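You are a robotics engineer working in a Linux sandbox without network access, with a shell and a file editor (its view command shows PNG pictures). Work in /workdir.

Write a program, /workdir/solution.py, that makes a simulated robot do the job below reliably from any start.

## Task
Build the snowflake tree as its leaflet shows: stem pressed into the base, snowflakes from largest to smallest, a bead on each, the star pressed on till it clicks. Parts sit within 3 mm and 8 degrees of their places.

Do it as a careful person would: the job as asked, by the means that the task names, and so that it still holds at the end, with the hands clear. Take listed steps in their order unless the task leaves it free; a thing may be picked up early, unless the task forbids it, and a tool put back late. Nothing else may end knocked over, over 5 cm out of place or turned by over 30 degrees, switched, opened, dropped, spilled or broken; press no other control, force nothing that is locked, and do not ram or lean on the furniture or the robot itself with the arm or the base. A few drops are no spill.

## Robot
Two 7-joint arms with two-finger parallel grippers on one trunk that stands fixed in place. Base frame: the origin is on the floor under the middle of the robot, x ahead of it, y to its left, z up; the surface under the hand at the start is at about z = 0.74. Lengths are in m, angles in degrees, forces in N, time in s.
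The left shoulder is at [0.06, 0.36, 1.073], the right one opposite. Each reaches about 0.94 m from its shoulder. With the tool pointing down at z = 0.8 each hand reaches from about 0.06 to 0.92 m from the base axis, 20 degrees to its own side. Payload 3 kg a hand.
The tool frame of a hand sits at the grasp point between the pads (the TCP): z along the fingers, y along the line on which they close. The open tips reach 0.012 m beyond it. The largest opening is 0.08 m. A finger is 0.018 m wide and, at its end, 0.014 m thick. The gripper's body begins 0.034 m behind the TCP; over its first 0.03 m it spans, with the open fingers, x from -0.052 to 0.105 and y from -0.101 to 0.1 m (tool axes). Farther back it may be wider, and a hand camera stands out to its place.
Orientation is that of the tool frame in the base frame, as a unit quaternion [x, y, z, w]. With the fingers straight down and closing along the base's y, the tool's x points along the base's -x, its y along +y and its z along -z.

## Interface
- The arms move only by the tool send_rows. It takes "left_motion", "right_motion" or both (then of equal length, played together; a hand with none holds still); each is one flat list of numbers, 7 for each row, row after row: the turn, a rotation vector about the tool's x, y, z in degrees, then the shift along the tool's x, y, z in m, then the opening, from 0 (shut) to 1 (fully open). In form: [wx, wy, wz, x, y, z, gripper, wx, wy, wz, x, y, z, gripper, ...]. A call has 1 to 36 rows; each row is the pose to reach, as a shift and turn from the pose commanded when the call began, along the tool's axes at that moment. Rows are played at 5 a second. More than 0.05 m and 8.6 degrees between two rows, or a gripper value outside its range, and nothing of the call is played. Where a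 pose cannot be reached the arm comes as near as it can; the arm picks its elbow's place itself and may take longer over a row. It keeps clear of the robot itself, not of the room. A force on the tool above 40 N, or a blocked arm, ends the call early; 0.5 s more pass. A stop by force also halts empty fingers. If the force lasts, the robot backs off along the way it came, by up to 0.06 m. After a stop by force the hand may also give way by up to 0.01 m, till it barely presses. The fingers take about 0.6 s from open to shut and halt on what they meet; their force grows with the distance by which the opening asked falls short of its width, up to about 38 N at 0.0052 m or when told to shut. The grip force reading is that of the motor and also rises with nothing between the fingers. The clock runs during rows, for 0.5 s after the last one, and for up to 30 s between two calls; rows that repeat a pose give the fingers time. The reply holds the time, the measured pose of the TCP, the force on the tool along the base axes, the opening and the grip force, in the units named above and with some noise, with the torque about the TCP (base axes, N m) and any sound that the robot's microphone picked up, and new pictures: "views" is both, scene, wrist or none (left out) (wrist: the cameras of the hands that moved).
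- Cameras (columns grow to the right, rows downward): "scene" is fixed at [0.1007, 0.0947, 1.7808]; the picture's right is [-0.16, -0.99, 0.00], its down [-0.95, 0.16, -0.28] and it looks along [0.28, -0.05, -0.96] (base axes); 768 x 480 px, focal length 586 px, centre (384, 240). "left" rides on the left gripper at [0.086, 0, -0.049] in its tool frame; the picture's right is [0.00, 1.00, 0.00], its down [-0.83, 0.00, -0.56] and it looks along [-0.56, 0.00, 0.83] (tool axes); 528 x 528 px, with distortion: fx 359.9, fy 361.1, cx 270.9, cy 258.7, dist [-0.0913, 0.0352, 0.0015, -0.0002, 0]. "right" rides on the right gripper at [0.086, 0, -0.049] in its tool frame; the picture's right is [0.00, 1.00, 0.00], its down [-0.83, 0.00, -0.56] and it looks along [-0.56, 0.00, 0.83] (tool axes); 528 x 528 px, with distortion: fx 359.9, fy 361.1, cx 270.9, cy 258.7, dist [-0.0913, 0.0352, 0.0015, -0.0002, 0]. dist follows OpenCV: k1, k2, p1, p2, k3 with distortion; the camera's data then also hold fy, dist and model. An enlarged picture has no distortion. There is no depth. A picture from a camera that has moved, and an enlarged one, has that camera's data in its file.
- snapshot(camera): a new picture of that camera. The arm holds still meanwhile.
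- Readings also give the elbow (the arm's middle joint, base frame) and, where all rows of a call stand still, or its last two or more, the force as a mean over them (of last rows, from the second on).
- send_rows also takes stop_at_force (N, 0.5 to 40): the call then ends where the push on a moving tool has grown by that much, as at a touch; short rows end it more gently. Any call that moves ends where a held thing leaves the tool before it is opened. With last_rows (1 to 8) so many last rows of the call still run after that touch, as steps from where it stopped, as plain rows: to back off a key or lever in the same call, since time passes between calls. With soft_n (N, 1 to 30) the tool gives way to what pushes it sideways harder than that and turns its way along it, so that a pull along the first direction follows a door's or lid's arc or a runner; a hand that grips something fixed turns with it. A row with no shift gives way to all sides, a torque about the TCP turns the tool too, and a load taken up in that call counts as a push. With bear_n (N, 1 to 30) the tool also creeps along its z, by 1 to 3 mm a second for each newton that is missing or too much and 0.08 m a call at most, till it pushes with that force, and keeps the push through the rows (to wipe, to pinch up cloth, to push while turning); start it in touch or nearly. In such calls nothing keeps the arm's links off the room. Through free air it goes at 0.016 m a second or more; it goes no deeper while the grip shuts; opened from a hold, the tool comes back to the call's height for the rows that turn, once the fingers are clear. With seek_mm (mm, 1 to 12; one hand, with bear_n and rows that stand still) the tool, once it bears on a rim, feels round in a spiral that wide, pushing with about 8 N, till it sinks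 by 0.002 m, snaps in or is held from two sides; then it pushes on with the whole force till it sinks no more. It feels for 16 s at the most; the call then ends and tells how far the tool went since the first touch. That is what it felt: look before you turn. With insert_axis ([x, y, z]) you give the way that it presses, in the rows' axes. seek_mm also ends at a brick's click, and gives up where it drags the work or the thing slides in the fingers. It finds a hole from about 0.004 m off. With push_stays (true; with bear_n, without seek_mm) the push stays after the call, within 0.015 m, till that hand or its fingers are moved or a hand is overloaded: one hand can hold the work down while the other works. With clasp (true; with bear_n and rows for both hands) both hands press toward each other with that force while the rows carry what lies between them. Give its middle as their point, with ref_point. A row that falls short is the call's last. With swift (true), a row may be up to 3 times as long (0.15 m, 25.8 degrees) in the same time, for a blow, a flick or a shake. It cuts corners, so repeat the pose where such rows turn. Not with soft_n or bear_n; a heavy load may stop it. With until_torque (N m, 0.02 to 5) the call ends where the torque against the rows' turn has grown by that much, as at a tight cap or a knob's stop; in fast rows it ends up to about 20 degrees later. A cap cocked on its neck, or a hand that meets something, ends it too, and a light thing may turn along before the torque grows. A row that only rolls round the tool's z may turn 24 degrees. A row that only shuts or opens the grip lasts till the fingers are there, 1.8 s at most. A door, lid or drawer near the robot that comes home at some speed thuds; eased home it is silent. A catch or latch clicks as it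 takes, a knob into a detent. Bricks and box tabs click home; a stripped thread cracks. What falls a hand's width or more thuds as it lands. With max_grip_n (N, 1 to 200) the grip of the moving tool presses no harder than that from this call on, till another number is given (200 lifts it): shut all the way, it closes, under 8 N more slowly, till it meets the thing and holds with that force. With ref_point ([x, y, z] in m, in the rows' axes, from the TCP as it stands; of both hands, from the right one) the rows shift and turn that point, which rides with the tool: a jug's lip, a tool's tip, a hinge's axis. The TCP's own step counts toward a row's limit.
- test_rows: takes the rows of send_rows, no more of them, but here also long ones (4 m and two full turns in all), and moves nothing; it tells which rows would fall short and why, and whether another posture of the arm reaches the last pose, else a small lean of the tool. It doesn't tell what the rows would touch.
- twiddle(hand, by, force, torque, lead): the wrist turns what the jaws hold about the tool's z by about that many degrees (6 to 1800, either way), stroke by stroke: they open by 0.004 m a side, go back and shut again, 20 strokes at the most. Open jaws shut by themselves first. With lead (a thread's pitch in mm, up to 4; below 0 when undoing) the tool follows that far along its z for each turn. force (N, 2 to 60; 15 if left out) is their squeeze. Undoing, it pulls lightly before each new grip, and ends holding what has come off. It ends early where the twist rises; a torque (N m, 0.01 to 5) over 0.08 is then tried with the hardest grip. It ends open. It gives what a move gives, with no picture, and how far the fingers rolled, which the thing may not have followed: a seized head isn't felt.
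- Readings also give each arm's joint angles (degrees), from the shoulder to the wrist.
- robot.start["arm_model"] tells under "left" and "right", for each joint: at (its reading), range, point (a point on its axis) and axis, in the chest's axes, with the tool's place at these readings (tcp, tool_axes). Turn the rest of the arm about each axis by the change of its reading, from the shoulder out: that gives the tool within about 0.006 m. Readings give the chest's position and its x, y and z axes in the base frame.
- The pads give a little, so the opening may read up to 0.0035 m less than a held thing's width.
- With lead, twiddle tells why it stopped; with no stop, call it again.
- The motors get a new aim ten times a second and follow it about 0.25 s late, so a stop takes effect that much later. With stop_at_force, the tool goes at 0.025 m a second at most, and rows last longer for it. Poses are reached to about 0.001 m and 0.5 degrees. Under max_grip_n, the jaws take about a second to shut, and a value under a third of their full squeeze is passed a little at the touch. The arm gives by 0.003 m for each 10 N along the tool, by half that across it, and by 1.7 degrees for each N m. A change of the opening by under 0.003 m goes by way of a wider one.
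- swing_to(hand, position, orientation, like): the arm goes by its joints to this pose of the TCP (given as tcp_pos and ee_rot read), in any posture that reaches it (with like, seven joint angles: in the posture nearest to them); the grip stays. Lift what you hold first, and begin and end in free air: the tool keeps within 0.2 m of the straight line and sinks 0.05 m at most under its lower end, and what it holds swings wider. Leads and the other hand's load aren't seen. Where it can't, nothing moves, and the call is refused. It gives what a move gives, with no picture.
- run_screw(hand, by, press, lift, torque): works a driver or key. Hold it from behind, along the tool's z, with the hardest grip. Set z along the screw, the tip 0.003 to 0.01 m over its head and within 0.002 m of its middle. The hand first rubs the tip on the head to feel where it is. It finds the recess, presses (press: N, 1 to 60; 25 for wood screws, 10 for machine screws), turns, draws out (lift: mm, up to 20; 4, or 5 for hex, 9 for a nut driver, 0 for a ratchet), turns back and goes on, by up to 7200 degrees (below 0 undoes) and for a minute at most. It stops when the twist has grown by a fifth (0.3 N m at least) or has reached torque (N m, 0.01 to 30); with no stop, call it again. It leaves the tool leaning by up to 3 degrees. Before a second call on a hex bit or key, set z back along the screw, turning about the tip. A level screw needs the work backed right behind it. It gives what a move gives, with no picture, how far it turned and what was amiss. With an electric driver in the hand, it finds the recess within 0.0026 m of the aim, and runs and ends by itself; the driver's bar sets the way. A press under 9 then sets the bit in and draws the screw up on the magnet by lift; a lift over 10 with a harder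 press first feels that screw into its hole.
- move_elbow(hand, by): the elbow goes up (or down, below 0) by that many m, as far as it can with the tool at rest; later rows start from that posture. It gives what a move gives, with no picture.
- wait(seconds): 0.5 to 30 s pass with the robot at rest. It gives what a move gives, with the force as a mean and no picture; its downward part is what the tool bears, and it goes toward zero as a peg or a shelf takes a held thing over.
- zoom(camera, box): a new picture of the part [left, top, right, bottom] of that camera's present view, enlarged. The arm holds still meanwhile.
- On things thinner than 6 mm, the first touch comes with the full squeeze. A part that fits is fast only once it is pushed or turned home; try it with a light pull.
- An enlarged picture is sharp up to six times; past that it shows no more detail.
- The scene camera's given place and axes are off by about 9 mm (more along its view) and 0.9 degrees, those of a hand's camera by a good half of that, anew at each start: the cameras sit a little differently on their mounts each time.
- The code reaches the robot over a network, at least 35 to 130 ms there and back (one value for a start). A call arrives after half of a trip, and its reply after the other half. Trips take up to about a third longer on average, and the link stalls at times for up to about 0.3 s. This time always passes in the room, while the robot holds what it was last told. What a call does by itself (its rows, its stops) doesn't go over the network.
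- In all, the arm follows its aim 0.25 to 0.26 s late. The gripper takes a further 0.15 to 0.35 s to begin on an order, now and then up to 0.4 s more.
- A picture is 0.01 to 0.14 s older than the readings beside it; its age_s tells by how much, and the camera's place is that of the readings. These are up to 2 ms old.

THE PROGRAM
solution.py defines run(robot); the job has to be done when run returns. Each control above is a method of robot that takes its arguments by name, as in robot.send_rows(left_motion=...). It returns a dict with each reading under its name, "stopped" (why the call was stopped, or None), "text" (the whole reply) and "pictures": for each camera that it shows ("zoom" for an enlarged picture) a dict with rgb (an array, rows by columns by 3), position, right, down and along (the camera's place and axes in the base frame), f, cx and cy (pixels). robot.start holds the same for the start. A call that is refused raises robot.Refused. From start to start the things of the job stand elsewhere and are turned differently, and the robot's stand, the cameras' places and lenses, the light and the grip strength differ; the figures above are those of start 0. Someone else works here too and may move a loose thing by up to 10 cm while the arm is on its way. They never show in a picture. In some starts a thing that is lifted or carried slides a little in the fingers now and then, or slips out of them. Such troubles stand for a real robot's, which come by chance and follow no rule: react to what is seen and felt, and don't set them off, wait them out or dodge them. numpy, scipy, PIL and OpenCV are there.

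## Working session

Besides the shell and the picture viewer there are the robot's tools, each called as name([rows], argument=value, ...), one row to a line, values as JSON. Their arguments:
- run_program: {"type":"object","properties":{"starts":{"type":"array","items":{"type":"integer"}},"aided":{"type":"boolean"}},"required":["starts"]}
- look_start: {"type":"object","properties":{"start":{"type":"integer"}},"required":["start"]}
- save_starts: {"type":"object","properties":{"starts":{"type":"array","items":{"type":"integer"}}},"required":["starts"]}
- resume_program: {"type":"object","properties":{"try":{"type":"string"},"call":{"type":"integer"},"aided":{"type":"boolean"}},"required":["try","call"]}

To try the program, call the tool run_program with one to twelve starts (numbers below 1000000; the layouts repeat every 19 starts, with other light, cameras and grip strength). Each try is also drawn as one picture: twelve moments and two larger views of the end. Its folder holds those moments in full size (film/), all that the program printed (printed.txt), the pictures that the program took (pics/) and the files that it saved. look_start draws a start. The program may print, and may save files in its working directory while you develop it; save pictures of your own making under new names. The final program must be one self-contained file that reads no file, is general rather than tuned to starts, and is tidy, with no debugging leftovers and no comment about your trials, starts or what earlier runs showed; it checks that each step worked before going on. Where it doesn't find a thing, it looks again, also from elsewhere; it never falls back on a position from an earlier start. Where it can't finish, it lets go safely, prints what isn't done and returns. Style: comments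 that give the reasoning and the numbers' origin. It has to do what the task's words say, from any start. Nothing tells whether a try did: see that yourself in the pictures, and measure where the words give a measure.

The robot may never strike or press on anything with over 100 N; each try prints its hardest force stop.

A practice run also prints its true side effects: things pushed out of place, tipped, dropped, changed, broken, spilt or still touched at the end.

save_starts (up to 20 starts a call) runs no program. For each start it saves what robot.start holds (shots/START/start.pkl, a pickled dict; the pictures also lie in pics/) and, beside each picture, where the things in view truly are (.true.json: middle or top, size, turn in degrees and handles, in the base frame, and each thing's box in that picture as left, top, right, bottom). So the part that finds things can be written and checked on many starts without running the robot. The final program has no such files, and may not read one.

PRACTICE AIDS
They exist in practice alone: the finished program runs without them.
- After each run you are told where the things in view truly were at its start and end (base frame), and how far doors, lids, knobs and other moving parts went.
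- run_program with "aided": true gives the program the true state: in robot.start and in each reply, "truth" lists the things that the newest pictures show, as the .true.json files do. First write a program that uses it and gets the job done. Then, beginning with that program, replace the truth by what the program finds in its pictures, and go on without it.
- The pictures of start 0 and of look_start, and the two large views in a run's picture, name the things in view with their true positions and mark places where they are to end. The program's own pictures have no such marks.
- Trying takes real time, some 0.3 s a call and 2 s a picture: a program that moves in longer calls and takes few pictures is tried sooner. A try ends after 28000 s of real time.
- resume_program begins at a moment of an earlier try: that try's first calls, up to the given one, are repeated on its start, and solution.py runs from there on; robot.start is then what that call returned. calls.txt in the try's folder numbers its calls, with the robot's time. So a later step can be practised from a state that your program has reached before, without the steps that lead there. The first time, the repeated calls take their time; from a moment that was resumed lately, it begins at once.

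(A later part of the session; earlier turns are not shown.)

```bash
cd /workdir; cat dev/p8_job.py
```

```text
# ------------------------------------------------------------------ the job

TRIES = 10
GRIP_FORCE = {"flake": 25, "bead": 15, "stem": 200, "star": 200}  # 200 is no limit: these two are pressed


def seat_of(shape, level=0):
    """A part's place in the tree's frame. The collar is 24 mm high, a flake 4 mm and a bead 15 mm.

    The leaflet's view from above has the green flakes' tips and the star along the mat, and the white
    flakes' tips between the green ones.
    """
    height = {"stem": 0.0, "flake": 0.026 + 0.019 * level, "bead": 0.0355 + 0.019 * level, "star": 0.193}[shape.kind]
    return pose(turn_about("z", 90 if shape.colour in ("green", "gold") else 0), UP * height)


def entry_of(shape, level=0):
    """How far over its seat a part is when it just meets the base or the stem's tip."""
    return -STEM.bottom if shape is STEM else STEM.top - seat_of(shape, level)[2, 3] - shape.bottom


STEPS = ([("stem", STEM, 0)] + [(f"{shape.kind} {level + 1}", shape, level) for level, flake in enumerate(FLAKES)
                                for shape in (flake, BEAD)] + [("star", STAR, 0)])
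FINISHED_TREE = alone(BASE) + [(shape, seat_of(shape, level)) for _, shape, level in STEPS[:-1]]


class Builder(Scout):
    """Handles the parts, and sets right what goes wrong with them."""

    def __init__(self, robot):
        super().__init__(robot)
        self.troubles = Mishap, robot.Refused
        self.plan = None  # the one under way
        self.failed = []  # those that ended in a mishap
        self.handy = []  # beads that can wait where they lie
        self.home = None  # where the tree belongs while it is moved aside

    @property
    def steps_left(self):
        return STEPS[max(len(self.world.built) - 1, 0):]

    # ---- taking and carrying

    def choose(self, parts, target):
        """A plan for the nearest of these parts that can be set down quietly, else for any; or None."""
        loud = None
        for part in sorted(parts, key=lambda part: apart(part.place[:3, 3], target.seat[:3, 3])):
            for plan in plans(self.arms, part, self.world.heights(part), target, self.failed)[:8]:
                if self.reaches(plan.arm, shifted(plan.hand, UP * 0.06), plan.hand,
                                shifted(plan.end, UP * (target.most_fall + 0.03)), shifted(plan.end, UP * plan.fall)):
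                    if plan.fall < QUIET_FALL + 0.005:
                        return plan
                    loud = loud or plan
                    break
        return loud

    def grip(self, plan):
        """Shut the fingers on the part. False if it has shifted so far that the grip has to be chosen anew."""
        self.plan = plan
        part, arm, hand, shape = plan.part, plan.arm, plan.hand, plan.part.shape
        placing = np.linalg.inv(hand) @ part.place
        above = UP * max(0.04, apply(part.place, shape.corners)[:, 2].max() + 0.027 - hand[2, 3])
        self.go(arm, shifted(hand, above))
        arm.set_fingers(plan.width + SLACK)
        shift, turn = self.inspect(arm, part)
        if shift > 0.003 or turn > 12:
            return False
        if shape is BEAD:
            hand = shifted(hand, part.place[:3, 3] - apply(hand, placing[:3, 3]))
        else:
            hand = part.place @ np.linalg.inv(placing)
        arm.settle(shifted(hand, above))
        # Slowly where a finger could meet the mat or the table, which do not give.
        touched = arm.feel_to(shifted(hand, UP * 0.015), 0.004) or arm.feel_to(hand, 0.0012)
        if touched and arm.hand[2, 3] > hand[2, 3] + 0.003:
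            raise Mishap("the fingers met something on the way down")
        arm.settle(pose(hand[:3, :3], [*hand[:2, 3], np.clip(arm.hand[2, 3], hand[2, 3], hand[2, 3] + 0.001)]))
        if not self.is_still_there(arm, part):
            arm.line(shifted(arm.hand, above))
            self.failed.append(plan)
            return False
        tips = apply(hand, finger_skin(round(arm.gap * 1000)))[:, 2].min()
        if shape is not BEAD and tips < self.world.level_at(hand[:3, 3]) + TIP_ROOM + 0.001:
            # A thin part that lies on the ground needs every millimetre of the pads: feel for the ground.
            arm.feel_to(shifted(hand, -UP * 2 * TIP_ROOM), 0.0007)
            arm.line(shifted(arm.hand, UP * 0.0005))
        arm.set_fingers(0.0, GRIP_FORCE[shape.kind])
        least = BEAD.top - BEAD.bottom if shape is BEAD else plan.width
        if not least - 0.0045 < arm.gap < plan.width + 0.003:  # the pads give by up to 3.5 mm
            raise Mishap(f"the fingers closed to {arm.gap * 1000:.0f} mm, not on its {plan.width * 1000:.0f} mm")
        arm.load = Load(shape, np.linalg.inv(arm.hand) @ part.place, arm.gap, arm.hand)
        if shape.kind != "flake":  # closing draws the part into the middle between the pads
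            arm.load.placing[1, 3] -= arm.load.placing[1, 3] if shape is BEAD else arm.load.held_point[1]
        if shape is BEAD and arm.gap < least + 0.001:  # by its flat ends
            arm.load.placing[:3, :3] = turn_about("x", 90)
        self.world.forget(part)
        return True

    def pick(self, plan):
        """Grip the part and lift it off its post. False if the grip has to be chosen anew."""
        if not self.grip(plan):
            return False
        arm = plan.arm
        if arm.line(shifted(arm.hand, UP * 0.025), 0.005, stop_at_force=12):
            arm.line(arm.load.taken_at, 0.005, stop_at_force=12)
            arm.set_fingers(plan.width + SLACK)
            raise Mishap("it does not come free")
        return True

    def show_star(self, arm):
        """The hand's own camera sees only the star's edge, so turn its face to the parked camera for a look."""
        straight = arm.hand
        face = bearing((straight @ arm.load.placing)[:3, 1])
        askew = wrapped(bearing(self.other(arm).hand[:3, 3] - straight[:3, 3]) - face, 180)
        turned = pose(turn_about("z", askew - np.clip(askew, -35, 35)) @ straight[:3, :3], straight[:3, 3])
        if arm.strain(turned) < np.inf:
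            arm.line(turned)
        points = framing(STAR, arm.hand @ arm.load.placing)
        self.inspect_load(arm, [self.watch(arm, points), arm.look(points)])
        arm.line(straight)

    def bring(self, arm, target_of, entry, at_tree=True):
        """Hold the load true over its seat, 4 mm above where it starts to engage (`entry` over the seat).

        Returns the hand pose that seats it and how far above that the hand has to stop.
        """
        load = arm.load

        def aim(**costs):
            _, hand, fall = target_of().best_hand(arm, load.shape, load.placing, load.gap + 0.001, arm.hand, **costs)
            if hand is None:
                raise Mishap("it lies in the fingers so that it cannot be seated")
            return hand, fall

        def look(below):
            points = framing(load.shape, arm.hand @ load.placing)
            if load.shape is STEM:  # its foot matters, and the base's hole
                points = points[STEM.corners[:, 2] < 0.03]
            points = np.vstack([points, points - UP * below])
            views = [arm.look(points)]
            if load.shape is STAR or arm.hand[2, 2] > -0.6:  # the hand's own camera then sees too little
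                views.append(self.watch(arm, points))
            self.inspect_load(arm, views)
            return views

        for _ in range(3):
            self.go(arm, shifted(aim()[0], UP * (entry + 0.018)))
            if load.shape is STAR and abs(load.placing[1, 1]) > 0.7:
                self.show_star(arm)
            views = look(0.03)
            if not at_tree or self.inspect_tree(views):
                break
            arm.line(shifted(arm.hand, UP * 0.03))
            self.find_tree_again()
        else:
            raise Mishap("the tree cannot be made out under it")
        for _ in range(4):
            hand, fall = aim(cost_per_degree=1)  # now that it is there, the hand keeps its heading if it can
            shift, turn = difference(arm.hand @ load.placing, shifted(hand, UP * (entry + 0.004)) @ load.placing)
            if shift < 0.0012 and turn < (4 if load.shape is BEAD else 2):
                return hand, fall
            if turn > 5:  # a large turn swings the part down, so it is made higher up
                arm.line(shifted(hand, UP * (entry + 0.018)))
            arm.settle(shifted(hand, UP * (entry + 0.004)), 0.0006)
            look(0.01)
        raise Mishap("it does not stay put in the fingers")

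    def let_go(self, arm, above):
        """Open, and draw the hand straight up to that height."""
        arm.set_fingers(min(arm.gap + SLACK, FULL_OPENING))
        arm.line(shifted(arm.hand, UP * max(above - arm.hand[2, 3], 0.0)), 0.015)

    # ---- putting parts on the tree

    def tree_target(self, shape, level=0):
        """The seat, moved under the stem's tip as that sways."""
        world = self.world
        # A threaded part may be let go once it is 15 mm down the stem.
        most_fall = 0.002 if shape in (STEM, STAR) else entry_of(shape, level) - 0.015
        return Target(shifted(world.tree @ seat_of(shape, level), world.sway), world.heights(), most_fall)

    def thread(self, arm, level):
        """Thread the load on the stem, take it down as far as the hand can go and let go."""
        world, load, shape = self.world, arm.load, arm.load.shape
        entry = entry_of(shape, level)
        for _ in range(4):
            hand, fall = self.bring(arm, lambda: self.tree_target(shape, level), entry)
            # On the tip it would tilt in the fingers under less force than can be felt, so look as well.
            stopped = arm.line(shifted(hand, UP * (entry - 0.010)), 0.002, stop_at_force=TOUCH)
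            shift, turn = self.inspect_load(arm, [arm.look(framing(shape, arm.hand @ load.placing))])
            if not stopped and shift < 0.003 and turn < (12 if shape is BEAD else 5):
                break
            arm.line(shifted(arm.hand, UP * 0.025), 0.005)
        else:
            raise Mishap("it does not go onto the stem")
        # The way down ends on the upright, which also sets a swaying stem straight.
        arm.feel_to(shifted(hand, UP * max(fall, 0.001) - world.sway), 0.004)
        self.let_go(arm, world.tree[2, 3] + STEM.top + 0.045)

    def press_home(self, arm):
        """Press the stem into the base, or the star onto the stem, till it clicks."""
        world, shape = self.world, arm.load.shape
        entry = entry_of(shape)
        for _ in range(4):
            hand, _ = self.bring(arm, lambda: self.tree_target(shape), entry)
            arm.line(shifted(hand, UP * 0.002), 0.001, stop_at_force=TOUCH + 1)
            if arm.hand[2, 3] - hand[2, 3] > entry - 0.005:  # on the rim: feel round for the hole
                arm.send([arm.hand] * 5, bear_n=8, seek_mm=3, insert_axis=(-UP @ arm.hand[:3, :3]).tolist())
            if arm.hand[2, 3] - hand[2, 3] < entry - 0.005:
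                # The click comes at 8 to 15 N. The arm gives 3 mm for each 10 N, hence the long stroke.
                for force in (16, 24, 32):
                    if not arm.clicked:
                        arm.line(shifted(arm.hand, UP * (hand[2, 3] - 0.012 - arm.hand[2, 3])), 0.0007,
                                 stop_at_force=force)
            if arm.clicked:
                break
            arm.line(shifted(hand, UP * (entry + 0.018)), 0.004)
        else:
            raise Mishap("it does not click home")
        self.let_go_upright(arm)

    def let_go_upright(self, arm):
        """Bring the held stem or star over the base's hole, and let go."""
        world, load = self.world, arm.load
        off = (apply(arm.hand, load.held_point) - world.tree[:3, 3]) * [1, 1, 0]
        arm.line(shifted(arm.hand, -off), 0.001, stop_at_force=8)
        world.sway = np.zeros(3)
        self.let_go(arm, (world.tree @ seat_of(load.shape))[2, 3] + load.shape.top + 0.045)

    def check_seat(self, views):
        """Look for the next part on the tree. True if it is there: then it counts as built, or as loose if amiss."""
        world, (name, shape, level) = self.world, self.steps_left[0]
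        seat = seat_of(shape, level)
        turns = [(0, 0, turn) for turn in (10, -10, 20, -20, 30) if shape.step]
        group = alone(bare_stem(0.024) if shape is STEM else shape)
        place, quality = fit(group, world.swayed_tree @ seat, views, [3, 3, 8, 1.5, 1.5, 4], turns, reach=0.006)
        found = np.linalg.inv(world.swayed_tree @ seat) @ place
        if quality < GOOD_FIT or apart(found[:3, 3], (0, 0)) > 0.005 or found[2, 3] < -0.006:
            return False
        turn = wrapped(bearing(found[:3, 0]), shape.step) if shape.step else 0.0
        # The job allows 8 degrees; 2 of them are left for the fit's error.
        if self.plan.arm.clicked if shape in (STEM, STAR) else found[2, 3] < 0.006 and abs(turn) < 6:
            world.built.append((shape, seat @ pose(turn_about("z", turn))))
        else:
            print(f"{name}: it is on the tree, but not in its seat")
            world.loose.append(Part(self.plan.part.name, shape, place))
        return True

    def put_on(self):
        """One try at putting the next part on the tree."""
        world, (name, shape, level) = self.world, self.steps_left[0]
        if all(part.shape is not shape for part in world.loose):
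            self.sweep()
        parts = [part for part in world.loose if part.shape is shape]
        if not parts:
            raise GiveUp(f"{name} is not found")
        plan = self.choose(parts, self.tree_target(shape, level))
        if plan is None:
            if not (self.set_aside(parts) or self.move_tree_off(parts)):
                raise GiveUp(f"no hand can bring {name} to the tree")
        elif self.pick(plan):
            arm = plan.arm
            arm.clicked = False
            if shape in (STEM, STAR):
                self.press_home(arm)
            else:
                self.thread(arm, level)
            points = np.vstack([framing(shape, world.tree @ seat_of(shape, level)),
                                apply(world.tree, ring(0.01, STEM.top))])
            views = [arm.look(points)] + ([self.watch(arm, points)] if shape is STAR else [])
            if not self.check_seat(views):
                raise Mishap("it is not seen in its seat")
            if shape is not STAR:
                self.inspect_tree(views)

    def straighten(self):
        """The stem's play in the base is 3 mm at the star. Measure it there; if need be, set the tree upright."""
        world, arm = self.world, self.plan.arm
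        seat = world.tree @ seat_of(STAR)
        for _ in range(3):
            views = self.view_from(arm, seat[:3, 3], 0.22, bearing(-world.tree[:3, 0]), 15)
            place, quality = fit(alone(STAR), seat, views + [self.watch(arm, framing(STAR, seat))], [1, 1, 3, 3, 3, 1.5])
            if quality < GOOD_FIT:
                raise GiveUp("the star is not seen on the finished tree")
            if apart(place[:3, 3], seat[:3, 3]) < 0.0018:
                return
            plan = self.choose([Part("tree", STAR, place)], self.tree_target(STAR))
            if plan and self.grip(plan):
                arm = plan.arm
                self.let_go_upright(arm)
        raise GiveUp("the tree does not stay upright")

    # ---- moving parts about, and setting mishaps right

    def free_seat(self, shape, side):
        """A place on the mat with room for the part and the fingers, before the tree and toward that side of it."""
        world = self.world
        room = world.room_on_mat(world.heights() + within(world.tree[:3, 3], 0.1))
        handy = world.tree[:2, 3] + [-0.11, 0.1 * np.sign(side[1] - world.tree[1, 3])]
        costs = np.linalg.norm(CELL_PLACES - handy, axis=-1) + 20 * np.maximum(shape.radius + 0.025 - room, 0)
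        return pose(place=[*CELL_PLACES.reshape(-1, 2)[np.argmin(costs)], world.mat[2, 3] - shape.bottom])

    def set_aside(self, parts):
        """Move one of these flakes or beads, which no hand can bring to the tree, to where that is easier.

        False if no hand gets at any of them.
        """
        world, shape = self.world, parts[0].shape
        # A bead tipped by less than 44 degrees drops onto its flat end; else it lies as it is let go.
        target = Target(self.free_seat(shape, parts[0].place[:3, 3]), world.heights(), 0.008,
                        (0, 20, 35, 90) if shape is BEAD else (0,))
        plan = None if shape in (STEM, STAR) else self.choose(parts, target)
        if plan and self.pick(plan):
            hand, fall = self.bring(plan.arm, lambda: target, 0.01, at_tree=False)
            plan.arm.feel_to(shifted(hand, UP * max(fall - TIP_ROOM, 0.0005)), 0.0012)
            turn = shape.upright(plan.arm.hand @ plan.arm.load.placing)[:3, :3]
            if angle_between(turn[:, 2], UP) < 44:
                turn = turn_between(turn[:, 2], UP) @ turn
            place = pose(turn, [*target.seat[:2, 3], world.mat[2, 3] - (shape.corners @ turn.T)[:, 2].min()])
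            self.let_go(plan.arm, place[2, 3] + 0.05)
            world.loose.append(Part(plan.part.name, shape, place))
        return plan is not None

    def move_tree(self, spot):
        """Lift the tree 5 mm by its stem or star, and set it down there. False if no hand can."""
        world = self.world
        shape = STEM if self.steps_left else STAR
        top = Part("tree", shape, world.swayed_tree @ seat_of(shape))
        way = (spot - world.tree[:3, 3]) * [1, 1, 0]
        plan = self.choose([top], Target(shifted(top.place, way), world.heights(built=[]), 0.002))
        if plan and self.grip(plan):
            arm, taken_at = plan.arm, plan.arm.hand
            arm.load = None  # it is not to be carried off after a mishap
            for offset in (UP * 0.005, way + UP * 0.005, way):
                arm.line(shifted(taken_at, offset), 0.003, stop_at_force=10)
            world.tree[:2, 3] += (arm.hand - taken_at)[:2, 3]
            self.let_go(arm, top.place[2, 3] + shape.top + 0.045)
            self.find_tree_again()
        return plan is not None

    def move_tree_off(self, parts):
        """Make room for the hand round a part that has fallen close to the tree. False if that is no help."""
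        world, start = self.world, self.world.tree[:3, 3].copy()
        part = min(parts, key=lambda part: apart(part.place[:3, 3], start))
        if len(world.built) < 2 or not 0.01 < apart(part.place[:3, 3], start) < 0.17:
            return False
        room = world.room_on_mat(world.heights(part, built=[]))
        needed = min(FLAKES[0].radius + 0.005, room[cell_of(start)] - CELL)
        spots = [start + towards(way) * distance for way in range(0, 360, 20) for distance in (0.04, 0.07, 0.10)]
        spots = [spot for spot in spots if room[cell_of(np.linspace(start, spot, 20))].min() >= needed
                 and (spot - start) @ (start - part.place[:3, 3]) > 0]
        self.home = start if self.home is None else self.home
        return any(map(self.move_tree, sorted(spots, key=lambda spot: -apart(spot, part.place[:3, 3]))))

    def make_room(self):
        """Move the beads that could not be reached once the whole tree stands beside them."""
        world = self.world
        for _ in range(TRIES):
            target = self.tree_target(BEAD, len(FLAKES) - 1)
            beads = [part for part in world.loose if part.shape is BEAD and part not in self.handy]
            boxed_in = [part for part in beads if not plans(self.arms, part, world.heights(part, FINISHED_TREE), target)]
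            self.handy += [part for part in beads if part not in boxed_in]
            if not boxed_in:
                return
            with self.mending():
                if not self.set_aside(boxed_in):  # their turn may come while the tree is low
                    self.handy += boxed_in

    def put_down(self, arm):
        """Lower the load as it was taken and let go: stem and star onto their holders, the others onto the mat."""
        load, hand = arm.load, arm.load.taken_at
        if load.shape not in (STEM, STAR):
            hand = shifted(hand, self.free_seat(load.shape, hand[:3, 3])[:3, 3] - apply(hand, load.placing[:3, 3]))
        self.go(arm, shifted(hand, UP * 0.04))
        arm.feel_to(hand, 0.002)

    def free_hand(self, arm):
        """Leave the hand empty and 5 cm over what it worked on."""
        for _ in range(2):
            if arm.load:
                with contextlib.suppress(*self.troubles):
                    self.put_down(arm)
                    break
        self.let_go(arm, arm.hand[2, 3] + 0.05)

    @contextlib.contextmanager
    def mending(self):
        """After a mishap in the block, free the hand and find the part again."""
        self.plan = None
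        try:
            yield
        except self.troubles as trouble:
            print(f"{self.plan.part.name if self.plan else 'planning'}: {trouble}")
            if self.plan:
                self.failed.append(self.plan)
                self.free_hand(self.plan.arm)
                with contextlib.suppress(*self.troubles):
                    self.find_again(self.plan.part, self.plan.arm)

    def find_again(self, part, arm):
        """Look round where the part lay or left the hand, which may be on the tree, and then everywhere."""
        world = self.world
        if part.name == "tree":
            self.find_tree_again()
            return
        spot = part.place[:3, 3] if part in world.loose else arm.hand[:3, 3]
        world.forget(part)
        self.unfound.append((part.name, part.shape))
        views = self.look_round(spot, 0.30)
        if part.shape is self.steps_left[0][1] and apart(spot, world.tree[:3, 3]) < 0.1 and self.check_seat(views):
            self.unfound.pop()
        else:
            self.search(views, within(spot, 0.2))
            self.sweep()

    def build(self):
        self.survey()
        for step in STEPS:
            for _ in range(TRIES):
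                if step in self.steps_left:
                    self.make_room()
                    with self.mending():
                        self.put_on()
            if step in self.steps_left:
                raise GiveUp(f"{step[0]} would not go on")
            for _ in range(3):
                if self.home is not None and apart(self.home, self.world.tree[:3, 3]) > 0.002:
                    with self.mending():
                        self.move_tree(self.home)
            self.home = None
        self.straighten()

    def stand_back(self):
        """Leave both hands empty and clear of the work."""
        for arm in sorted(self.arms, key=lambda arm: arm in self.parked):
            with contextlib.suppress(*self.troubles):
                if arm.load:
                    self.free_hand(arm)
                self.park(arm)


def run(robot):
    builder = Builder(robot)
    try:
        builder.build()
        print("The tree is built.")
    except (GiveUp, Mishap, robot.Refused) as reason:
        left = ", ".join(name for name, _, _ in builder.steps_left) or "the last check"
        print(f"Stopped, because {reason}. Not done: {left}.")
    finally:
        builder.stand_back()
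```

```bash
cd /workdir; cat dev/p3_shapes.py
```

```text
# ------------------------------------------------------------------ the parts' shapes, and fitting them to pictures
# Sizes were measured in enlarged pictures of the kit. A part's z axis is the one that ends along the stem.

def ring(radius, height, sides=24):
    angles = np.arange(sides) * 2 * np.pi / sides
    return np.column_stack([radius * np.cos(angles), radius * np.sin(angles), np.full(sides, height)])


def lathed(*profile):
    """Corners of the convex round body with these (radius, height) pairs, given in mm."""
    return np.vstack([ring(radius / 1000, height / 1000) for radius, height in profile])


def plate(corners, thickness):
    return np.array([[x, y, z] for x, y in corners for z in (-thickness / 2, thickness / 2)])


def box(*spans):
    """Corners of the box with these spans along x, y and z, given in mm."""
    return np.array(list(itertools.product(*spans))) / 1000


class Shape:
    """A part as a union of convex pieces.

    step: it looks the same after a turn of so many degrees about z (0: round); flips: also upside down.
    hole: the radius and height of a dark opening in its top.
    """

    def __init__(self, kind, colour, pieces, step=0, flips=False, hole=None):
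        self.kind, self.colour, self.pieces, self.step, self.flips, self.hole = kind, colour, pieces, step, flips, hole
        self.corners = np.vstack(pieces)
        self.radius = np.linalg.norm(self.corners[:, :2], axis=1).max()
        self.bottom, self.top = self.corners[:, 2].min(), self.corners[:, 2].max()

    def upright(self, place):
        """The same placing, with z turned upward if the shape cannot tell."""
        return place @ pose(turn_about("x", 180)) if self.flips and place[2, 2] < 0 else place

    def like(self, before, place):
        """The same placing, but turned about z as it was before if the shape is round."""
        return place if self.step else pose(turn_between(before[:3, 2], place[:3, 2]) @ before[:3, :3], place[:3, 3])


def flake_shape(colour, radius):
    """Six arms, each a bar with a diamond at its end and two branches, on a hub. One tip lies along x."""
    bar = max(0.085, 0.003 / radius)
    arm = [[(0, bar), (0.8, bar), (0.8, -bar), (0, -bar)],
           [(1, 0), (0.82, 0.145), (0.66, 0), (0.82, -0.145)],
           [(0.37, 0), (0.495, 0.24), (0.655, 0.295), (0.64, 0.14), (0.56, 0)],
           [(0.37, 0), (0.495, -0.24), (0.655, -0.295), (0.64, -0.14), (0.56, 0)]]
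    pieces = [plate(np.array(corners) * radius, 0.004) @ turn_about("z", angle).T
              for corners in arm for angle in range(0, 360, 60)]
    return Shape("flake", colour, pieces + [lathed((12.2, -2), (12.2, 2))], step=60, flips=True)


def star_shape():
    """Five points in the x-z plane, on a socket that opens downward. The origin is the star's middle."""
    kite = np.array([(0, 0), (-0.0073, 0.010), (0, 0.026), (0.0073, 0.010)])
    upward = plate(kite, 0.0105) @ turn_about("x", 90).T
    return Shape("star", "gold", [upward @ turn_about("y", angle).T for angle in range(0, 360, 72)]
                 + [lathed((6.5, -36), (6.5, -10))], step=180)


def bare_stem(lowest):
    """The stem from that height up."""
    return Shape("stem", "wood", [lathed((3.5, 1000 * lowest), (3.5, 165), (1.3, 170))])


FLAKES = [flake_shape(("green", "white")[level % 2], 0.057 - 0.005 * level) for level in range(7)]
# A bead is a ball of 21 mm, cut flat to 15 mm.
BEAD = Shape("bead", "red", [lathed(*((np.sqrt(10.5 ** 2 - z ** 2), z) for z in np.linspace(-7.5, 7.5, 7)))],
             flips=True, hole=(0.00475, 0.0075))
BASE = Shape("base", "white", [lathed((50, -22), (50, -3), (47, 0))], hole=(0.004, 0.0))
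# The stem's origin is the shoulder under its collar; the pin below it goes into the base.
STEM = Shape("stem", "wood", bare_stem(-0.015).pieces + [lathed((12, 0), (11, 24))])
# The collar is as brown as the mat, but stands out while it is held over the white base.
STEM_OVER_BASE = [(bare_stem(0.024), np.eye(4)), (Shape("stem", "tinted", STEM.pieces[1:]), np.eye(4))]
STAR = star_shape()
MAT = Shape("mat", "mat", [plate(itertools.product(*np.outer(MAT_SIZE, (-0.5, 0.5))), MAT_THICKNESS)
                           - UP * MAT_THICKNESS / 2])
# Shares of an outline that lie on edges. A part in plain view gives 0.6 to 0.95; one that is half hidden or
# lies over its own colour gives about half of that; a place without it next to nothing.
FAINT_FIT, GOOD_FIT, PLAIN_FIT = 0.2, 0.45, 0.8


def cover(mask, pieces, place, view):
    """Fill in the mask where convex pieces show in the view. Returns each one's outline, as corners and as pixels."""
    hulls = []
    for piece in pieces:
        pixels = np.clip(view.project(apply(place, piece)), -1e5, 1e5)
        order = cv2.convexHull(pixels.astype(np.float32), returnPoints=False).ravel()
        cv2.fillConvexPoly(mask, np.round(pixels[order] * 16).astype(np.int32), 1, shift=4)
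        hulls.append((piece[order], pixels[order]))
    return hulls


def outline(shape, place, view):
    """Points (in the part's frame) along the shape's outline in the view, with outward normals in the picture."""
    mask = np.zeros_like(view.hidden)
    hulls = cover(mask, shape.pieces, place, view)
    starts, pixels = (np.vstack([hull[i] for hull in hulls]) for i in (0, 1))
    spans, runs = (np.vstack([np.roll(hull[i], -1, axis=0) - hull[i] for hull in hulls]) for i in (0, 1))
    lengths = np.minimum(np.linalg.norm(runs, axis=1), 2000)
    stations = np.linspace(0, lengths.sum(), int(np.clip(lengths.sum() / 2, 40, 900)), endpoint=False)
    edge = np.minimum(np.searchsorted(np.cumsum(lengths), stations, "right"), len(lengths) - 1)
    points = starts[edge] + spans[edge] * (1 - (np.cumsum(lengths)[edge] - stations) / (lengths[edge] + 1e-9))[:, None]
    normals = unit(runs[edge])[:, ::-1] * [1, -1]
    outside = sample(mask, view.project(apply(place, points)) + 2 * normals, cv2.INTER_NEAREST) == 0
    return points[outside], normals[outside]


def rim(radius, height, place, view):
    """The same for a circle round the part's axis."""
    points = ring(radius, height, int(np.clip(3 * radius * view.pixels_per_metre(place[:3, 3]), 28, 300)))
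    pixels = view.project(apply(place, points))
    normals = unit(np.roll(pixels, -1, axis=0) - np.roll(pixels, 1, axis=0))[:, ::-1] * [1, -1]
    return points, normals * np.sign(np.sum(normals * (pixels - pixels.mean(axis=0))))


def contours(shape, place, view):
    """The lines that the shape should show: their points and normals, and the image that has an edge there."""
    points, normals = outline(shape, place, view)
    facing = unit(view.eye - place[:3, 3]) @ place[:3, 2]
    if shape.hole is None:
        return [(points, normals, view.score(shape.colour))]
    radius, height = shape.hole[0], shape.hole[1] * np.sign(facing)
    if shape is BEAD and view.pixels_per_metre(place[:3, 3]) > 4000 and abs(facing) > 0.2:
        # From near by, a bead's glossy end mirrors things of any colour; but both its rims are plain to see.
        ball = abs(points[:, 2] - height) > 0.001
        return [(points[ball], normals[ball], view.score(shape.colour)),
                (*rim(radius, height, place, view), view.logs), (*rim(0.00735, height, place, view), view.logs)]
    # A hole is darker than its rim. Seen edge-on it is no guide, and counts as not found.
    return [(points, normals, view.score(shape.colour)),
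            (*rim(radius, height, place, view), -view.light * (abs(facing) > 0.2))]


def nearest_edges(image, pixels, normals, reach, width):
    """How far along each normal the image falls off, within `reach` pixels and over `width`, and whether it does.

    In an image of several channels, any change counts as a fall.
    """
    step = max(reach / 12, 0.4)
    span = max(2, round(width / step))
    stations = (np.arange(25 + span) - 12 - span / 2) * step
    profiles = sample(image, pixels[:, None] + normals[:, None] * stations[:, None])
    falls, steps = profiles[:, :-span] - profiles[:, span:], -np.diff(profiles, axis=1)
    if image.ndim == 3:
        falls, steps = np.tanh(2 * np.linalg.norm(falls, axis=-1)), np.linalg.norm(steps, axis=-1)
    best = np.argmax(falls * (1 - 0.5 * np.linspace(-1, 1, 25) ** 2), axis=1)
    window = best[:, None] + np.arange(span)
    steps = np.maximum(np.take_along_axis(steps, window, axis=1), 1e-6)
    return (steps * (stations[window] + step / 2)).sum(axis=1) / steps.sum(axis=1), falls[range(len(best)), best] > 0.3


def fit_once(group, guess, views, doubt, pivot, reach, heights):
    """Move a rigid group of shapes, each with its seat in the group, till their outlines lie on the pictures' edges.

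    doubt: how far it may be from the guess, in degrees about and in mm along the axes of `pivot`.
    heights: a map of the things that may hide some of it, or None.
    Returns the placing and the share of the outline in view that lies on an edge; none counts if the
    outline does not hold the shape's colour.
    """
    relative = np.linalg.inv(pivot) @ guess
    doubt = np.concatenate([np.radians(doubt[:3]), np.array(doubt[3:]) / 1000, [0.7]])
    values = np.zeros(7)  # the last is how many pixels blur and colour thresholds swell an outline

    def placed(trial):
        return pivot @ pose(turn_by(trial[:3]), trial[3:6]) @ relative

    def misses(trial):
        place = placed(trial)
        return np.concatenate([np.sum((view.project(apply(place, points)) - edges) * normals, axis=1) + swell * trial[6]
                               for view, points, normals, edges, swell in matches])

    for window in np.geomspace(reach, 0.001, 7 + (group[0][0] is BEAD)):
        matches, weights, hits, inside, whole = [], [], [], [], 0
        for view, (shape, seat) in itertools.product(views, group):
            place = placed(values) @ seat
            scale = view.pixels_per_metre(apply(place, shape.corners.mean(axis=0)))
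            for (points, normals, image), swell in zip(contours(shape, place, view), (1, 0, 0)):
                pixels = view.project(apply(place, points))
                shown = view.shows(pixels) & (heights is None or in_sight(apply(place, points), view.eye, heights))
                whole += len(shown)
                # A bead's two rims, 2.6 mm apart, would be mixed up till its outline has placed it.
                if shown.sum() < 8 or (image.ndim == 3 and window > 0.002):
                    continue
                points, pixels, normals = points[shown], pixels[shown], normals[shown]
                # An edge is about three pixels wide, or 0.4 mm where a shadow softens it.
                offsets, found = nearest_edges(image, pixels, normals, window * scale, max(3, 0.0004 * scale))
                matches.append((view, apply(seat, points), normals, pixels + normals * offsets[:, None], swell))
                strays = offsets - swell * values[6]
                # Errors along an outline go together, so a whole outline counts as 25 measurements.
                weight = 25 / len(shown) / max(1.0, 0.0003 * scale) ** 2
                weights.append(found * weight / (1 + (strays / max(1.2, 0.6 * window * scale)) ** 2) ** 2)
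                hits.append(found & (abs(strays) < max(1.2, (0.0004 if shape is BEAD else 0.0007) * scale)))
                if swell:
                    inside.append(sample(image, pixels - normals * max(1.5, 0.0015 * scale)))
        if not inside or sum(map(len, hits)) < 0.05 * whole:
            return guess, 0.0
        values = improve(misses, values, np.concatenate(weights), np.zeros(7), doubt)
    return placed(values), float(np.concatenate(hits).mean() * ramp(np.concatenate(inside).mean(), 0.2, 0.4))


def alone(shape):
    return [(shape, np.eye(4))]


def fit(group, guess, views, doubt, turns=(), pivot=None, reach=0.005, heights=None):
    """The best fit from the guess and from these turns of it (degrees about the pivot's axes, likeliest first).

    The pivot is by default the base's axes at the group's origin.
    """
    pivot = pose(place=guess[:3, 3]) if pivot is None else pivot
    best = guess, 0.0
    for turn in [(0, 0, 0), *turns]:
        start = pivot @ pose(turn_by(np.radians(turn))) @ np.linalg.inv(pivot) @ guess
        place, quality = fit_once(group, start, views, doubt, pivot, reach, heights)
        if quality > best[1] + 0.04:
            best = place, quality
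        if best[1] > PLAIN_FIT:
            break
    return best


def tilts(*angles):
    """Turns by these angles about six level axes."""
    return [towards(way) * angle for angle in angles for way in range(0, 360, 60)]
```

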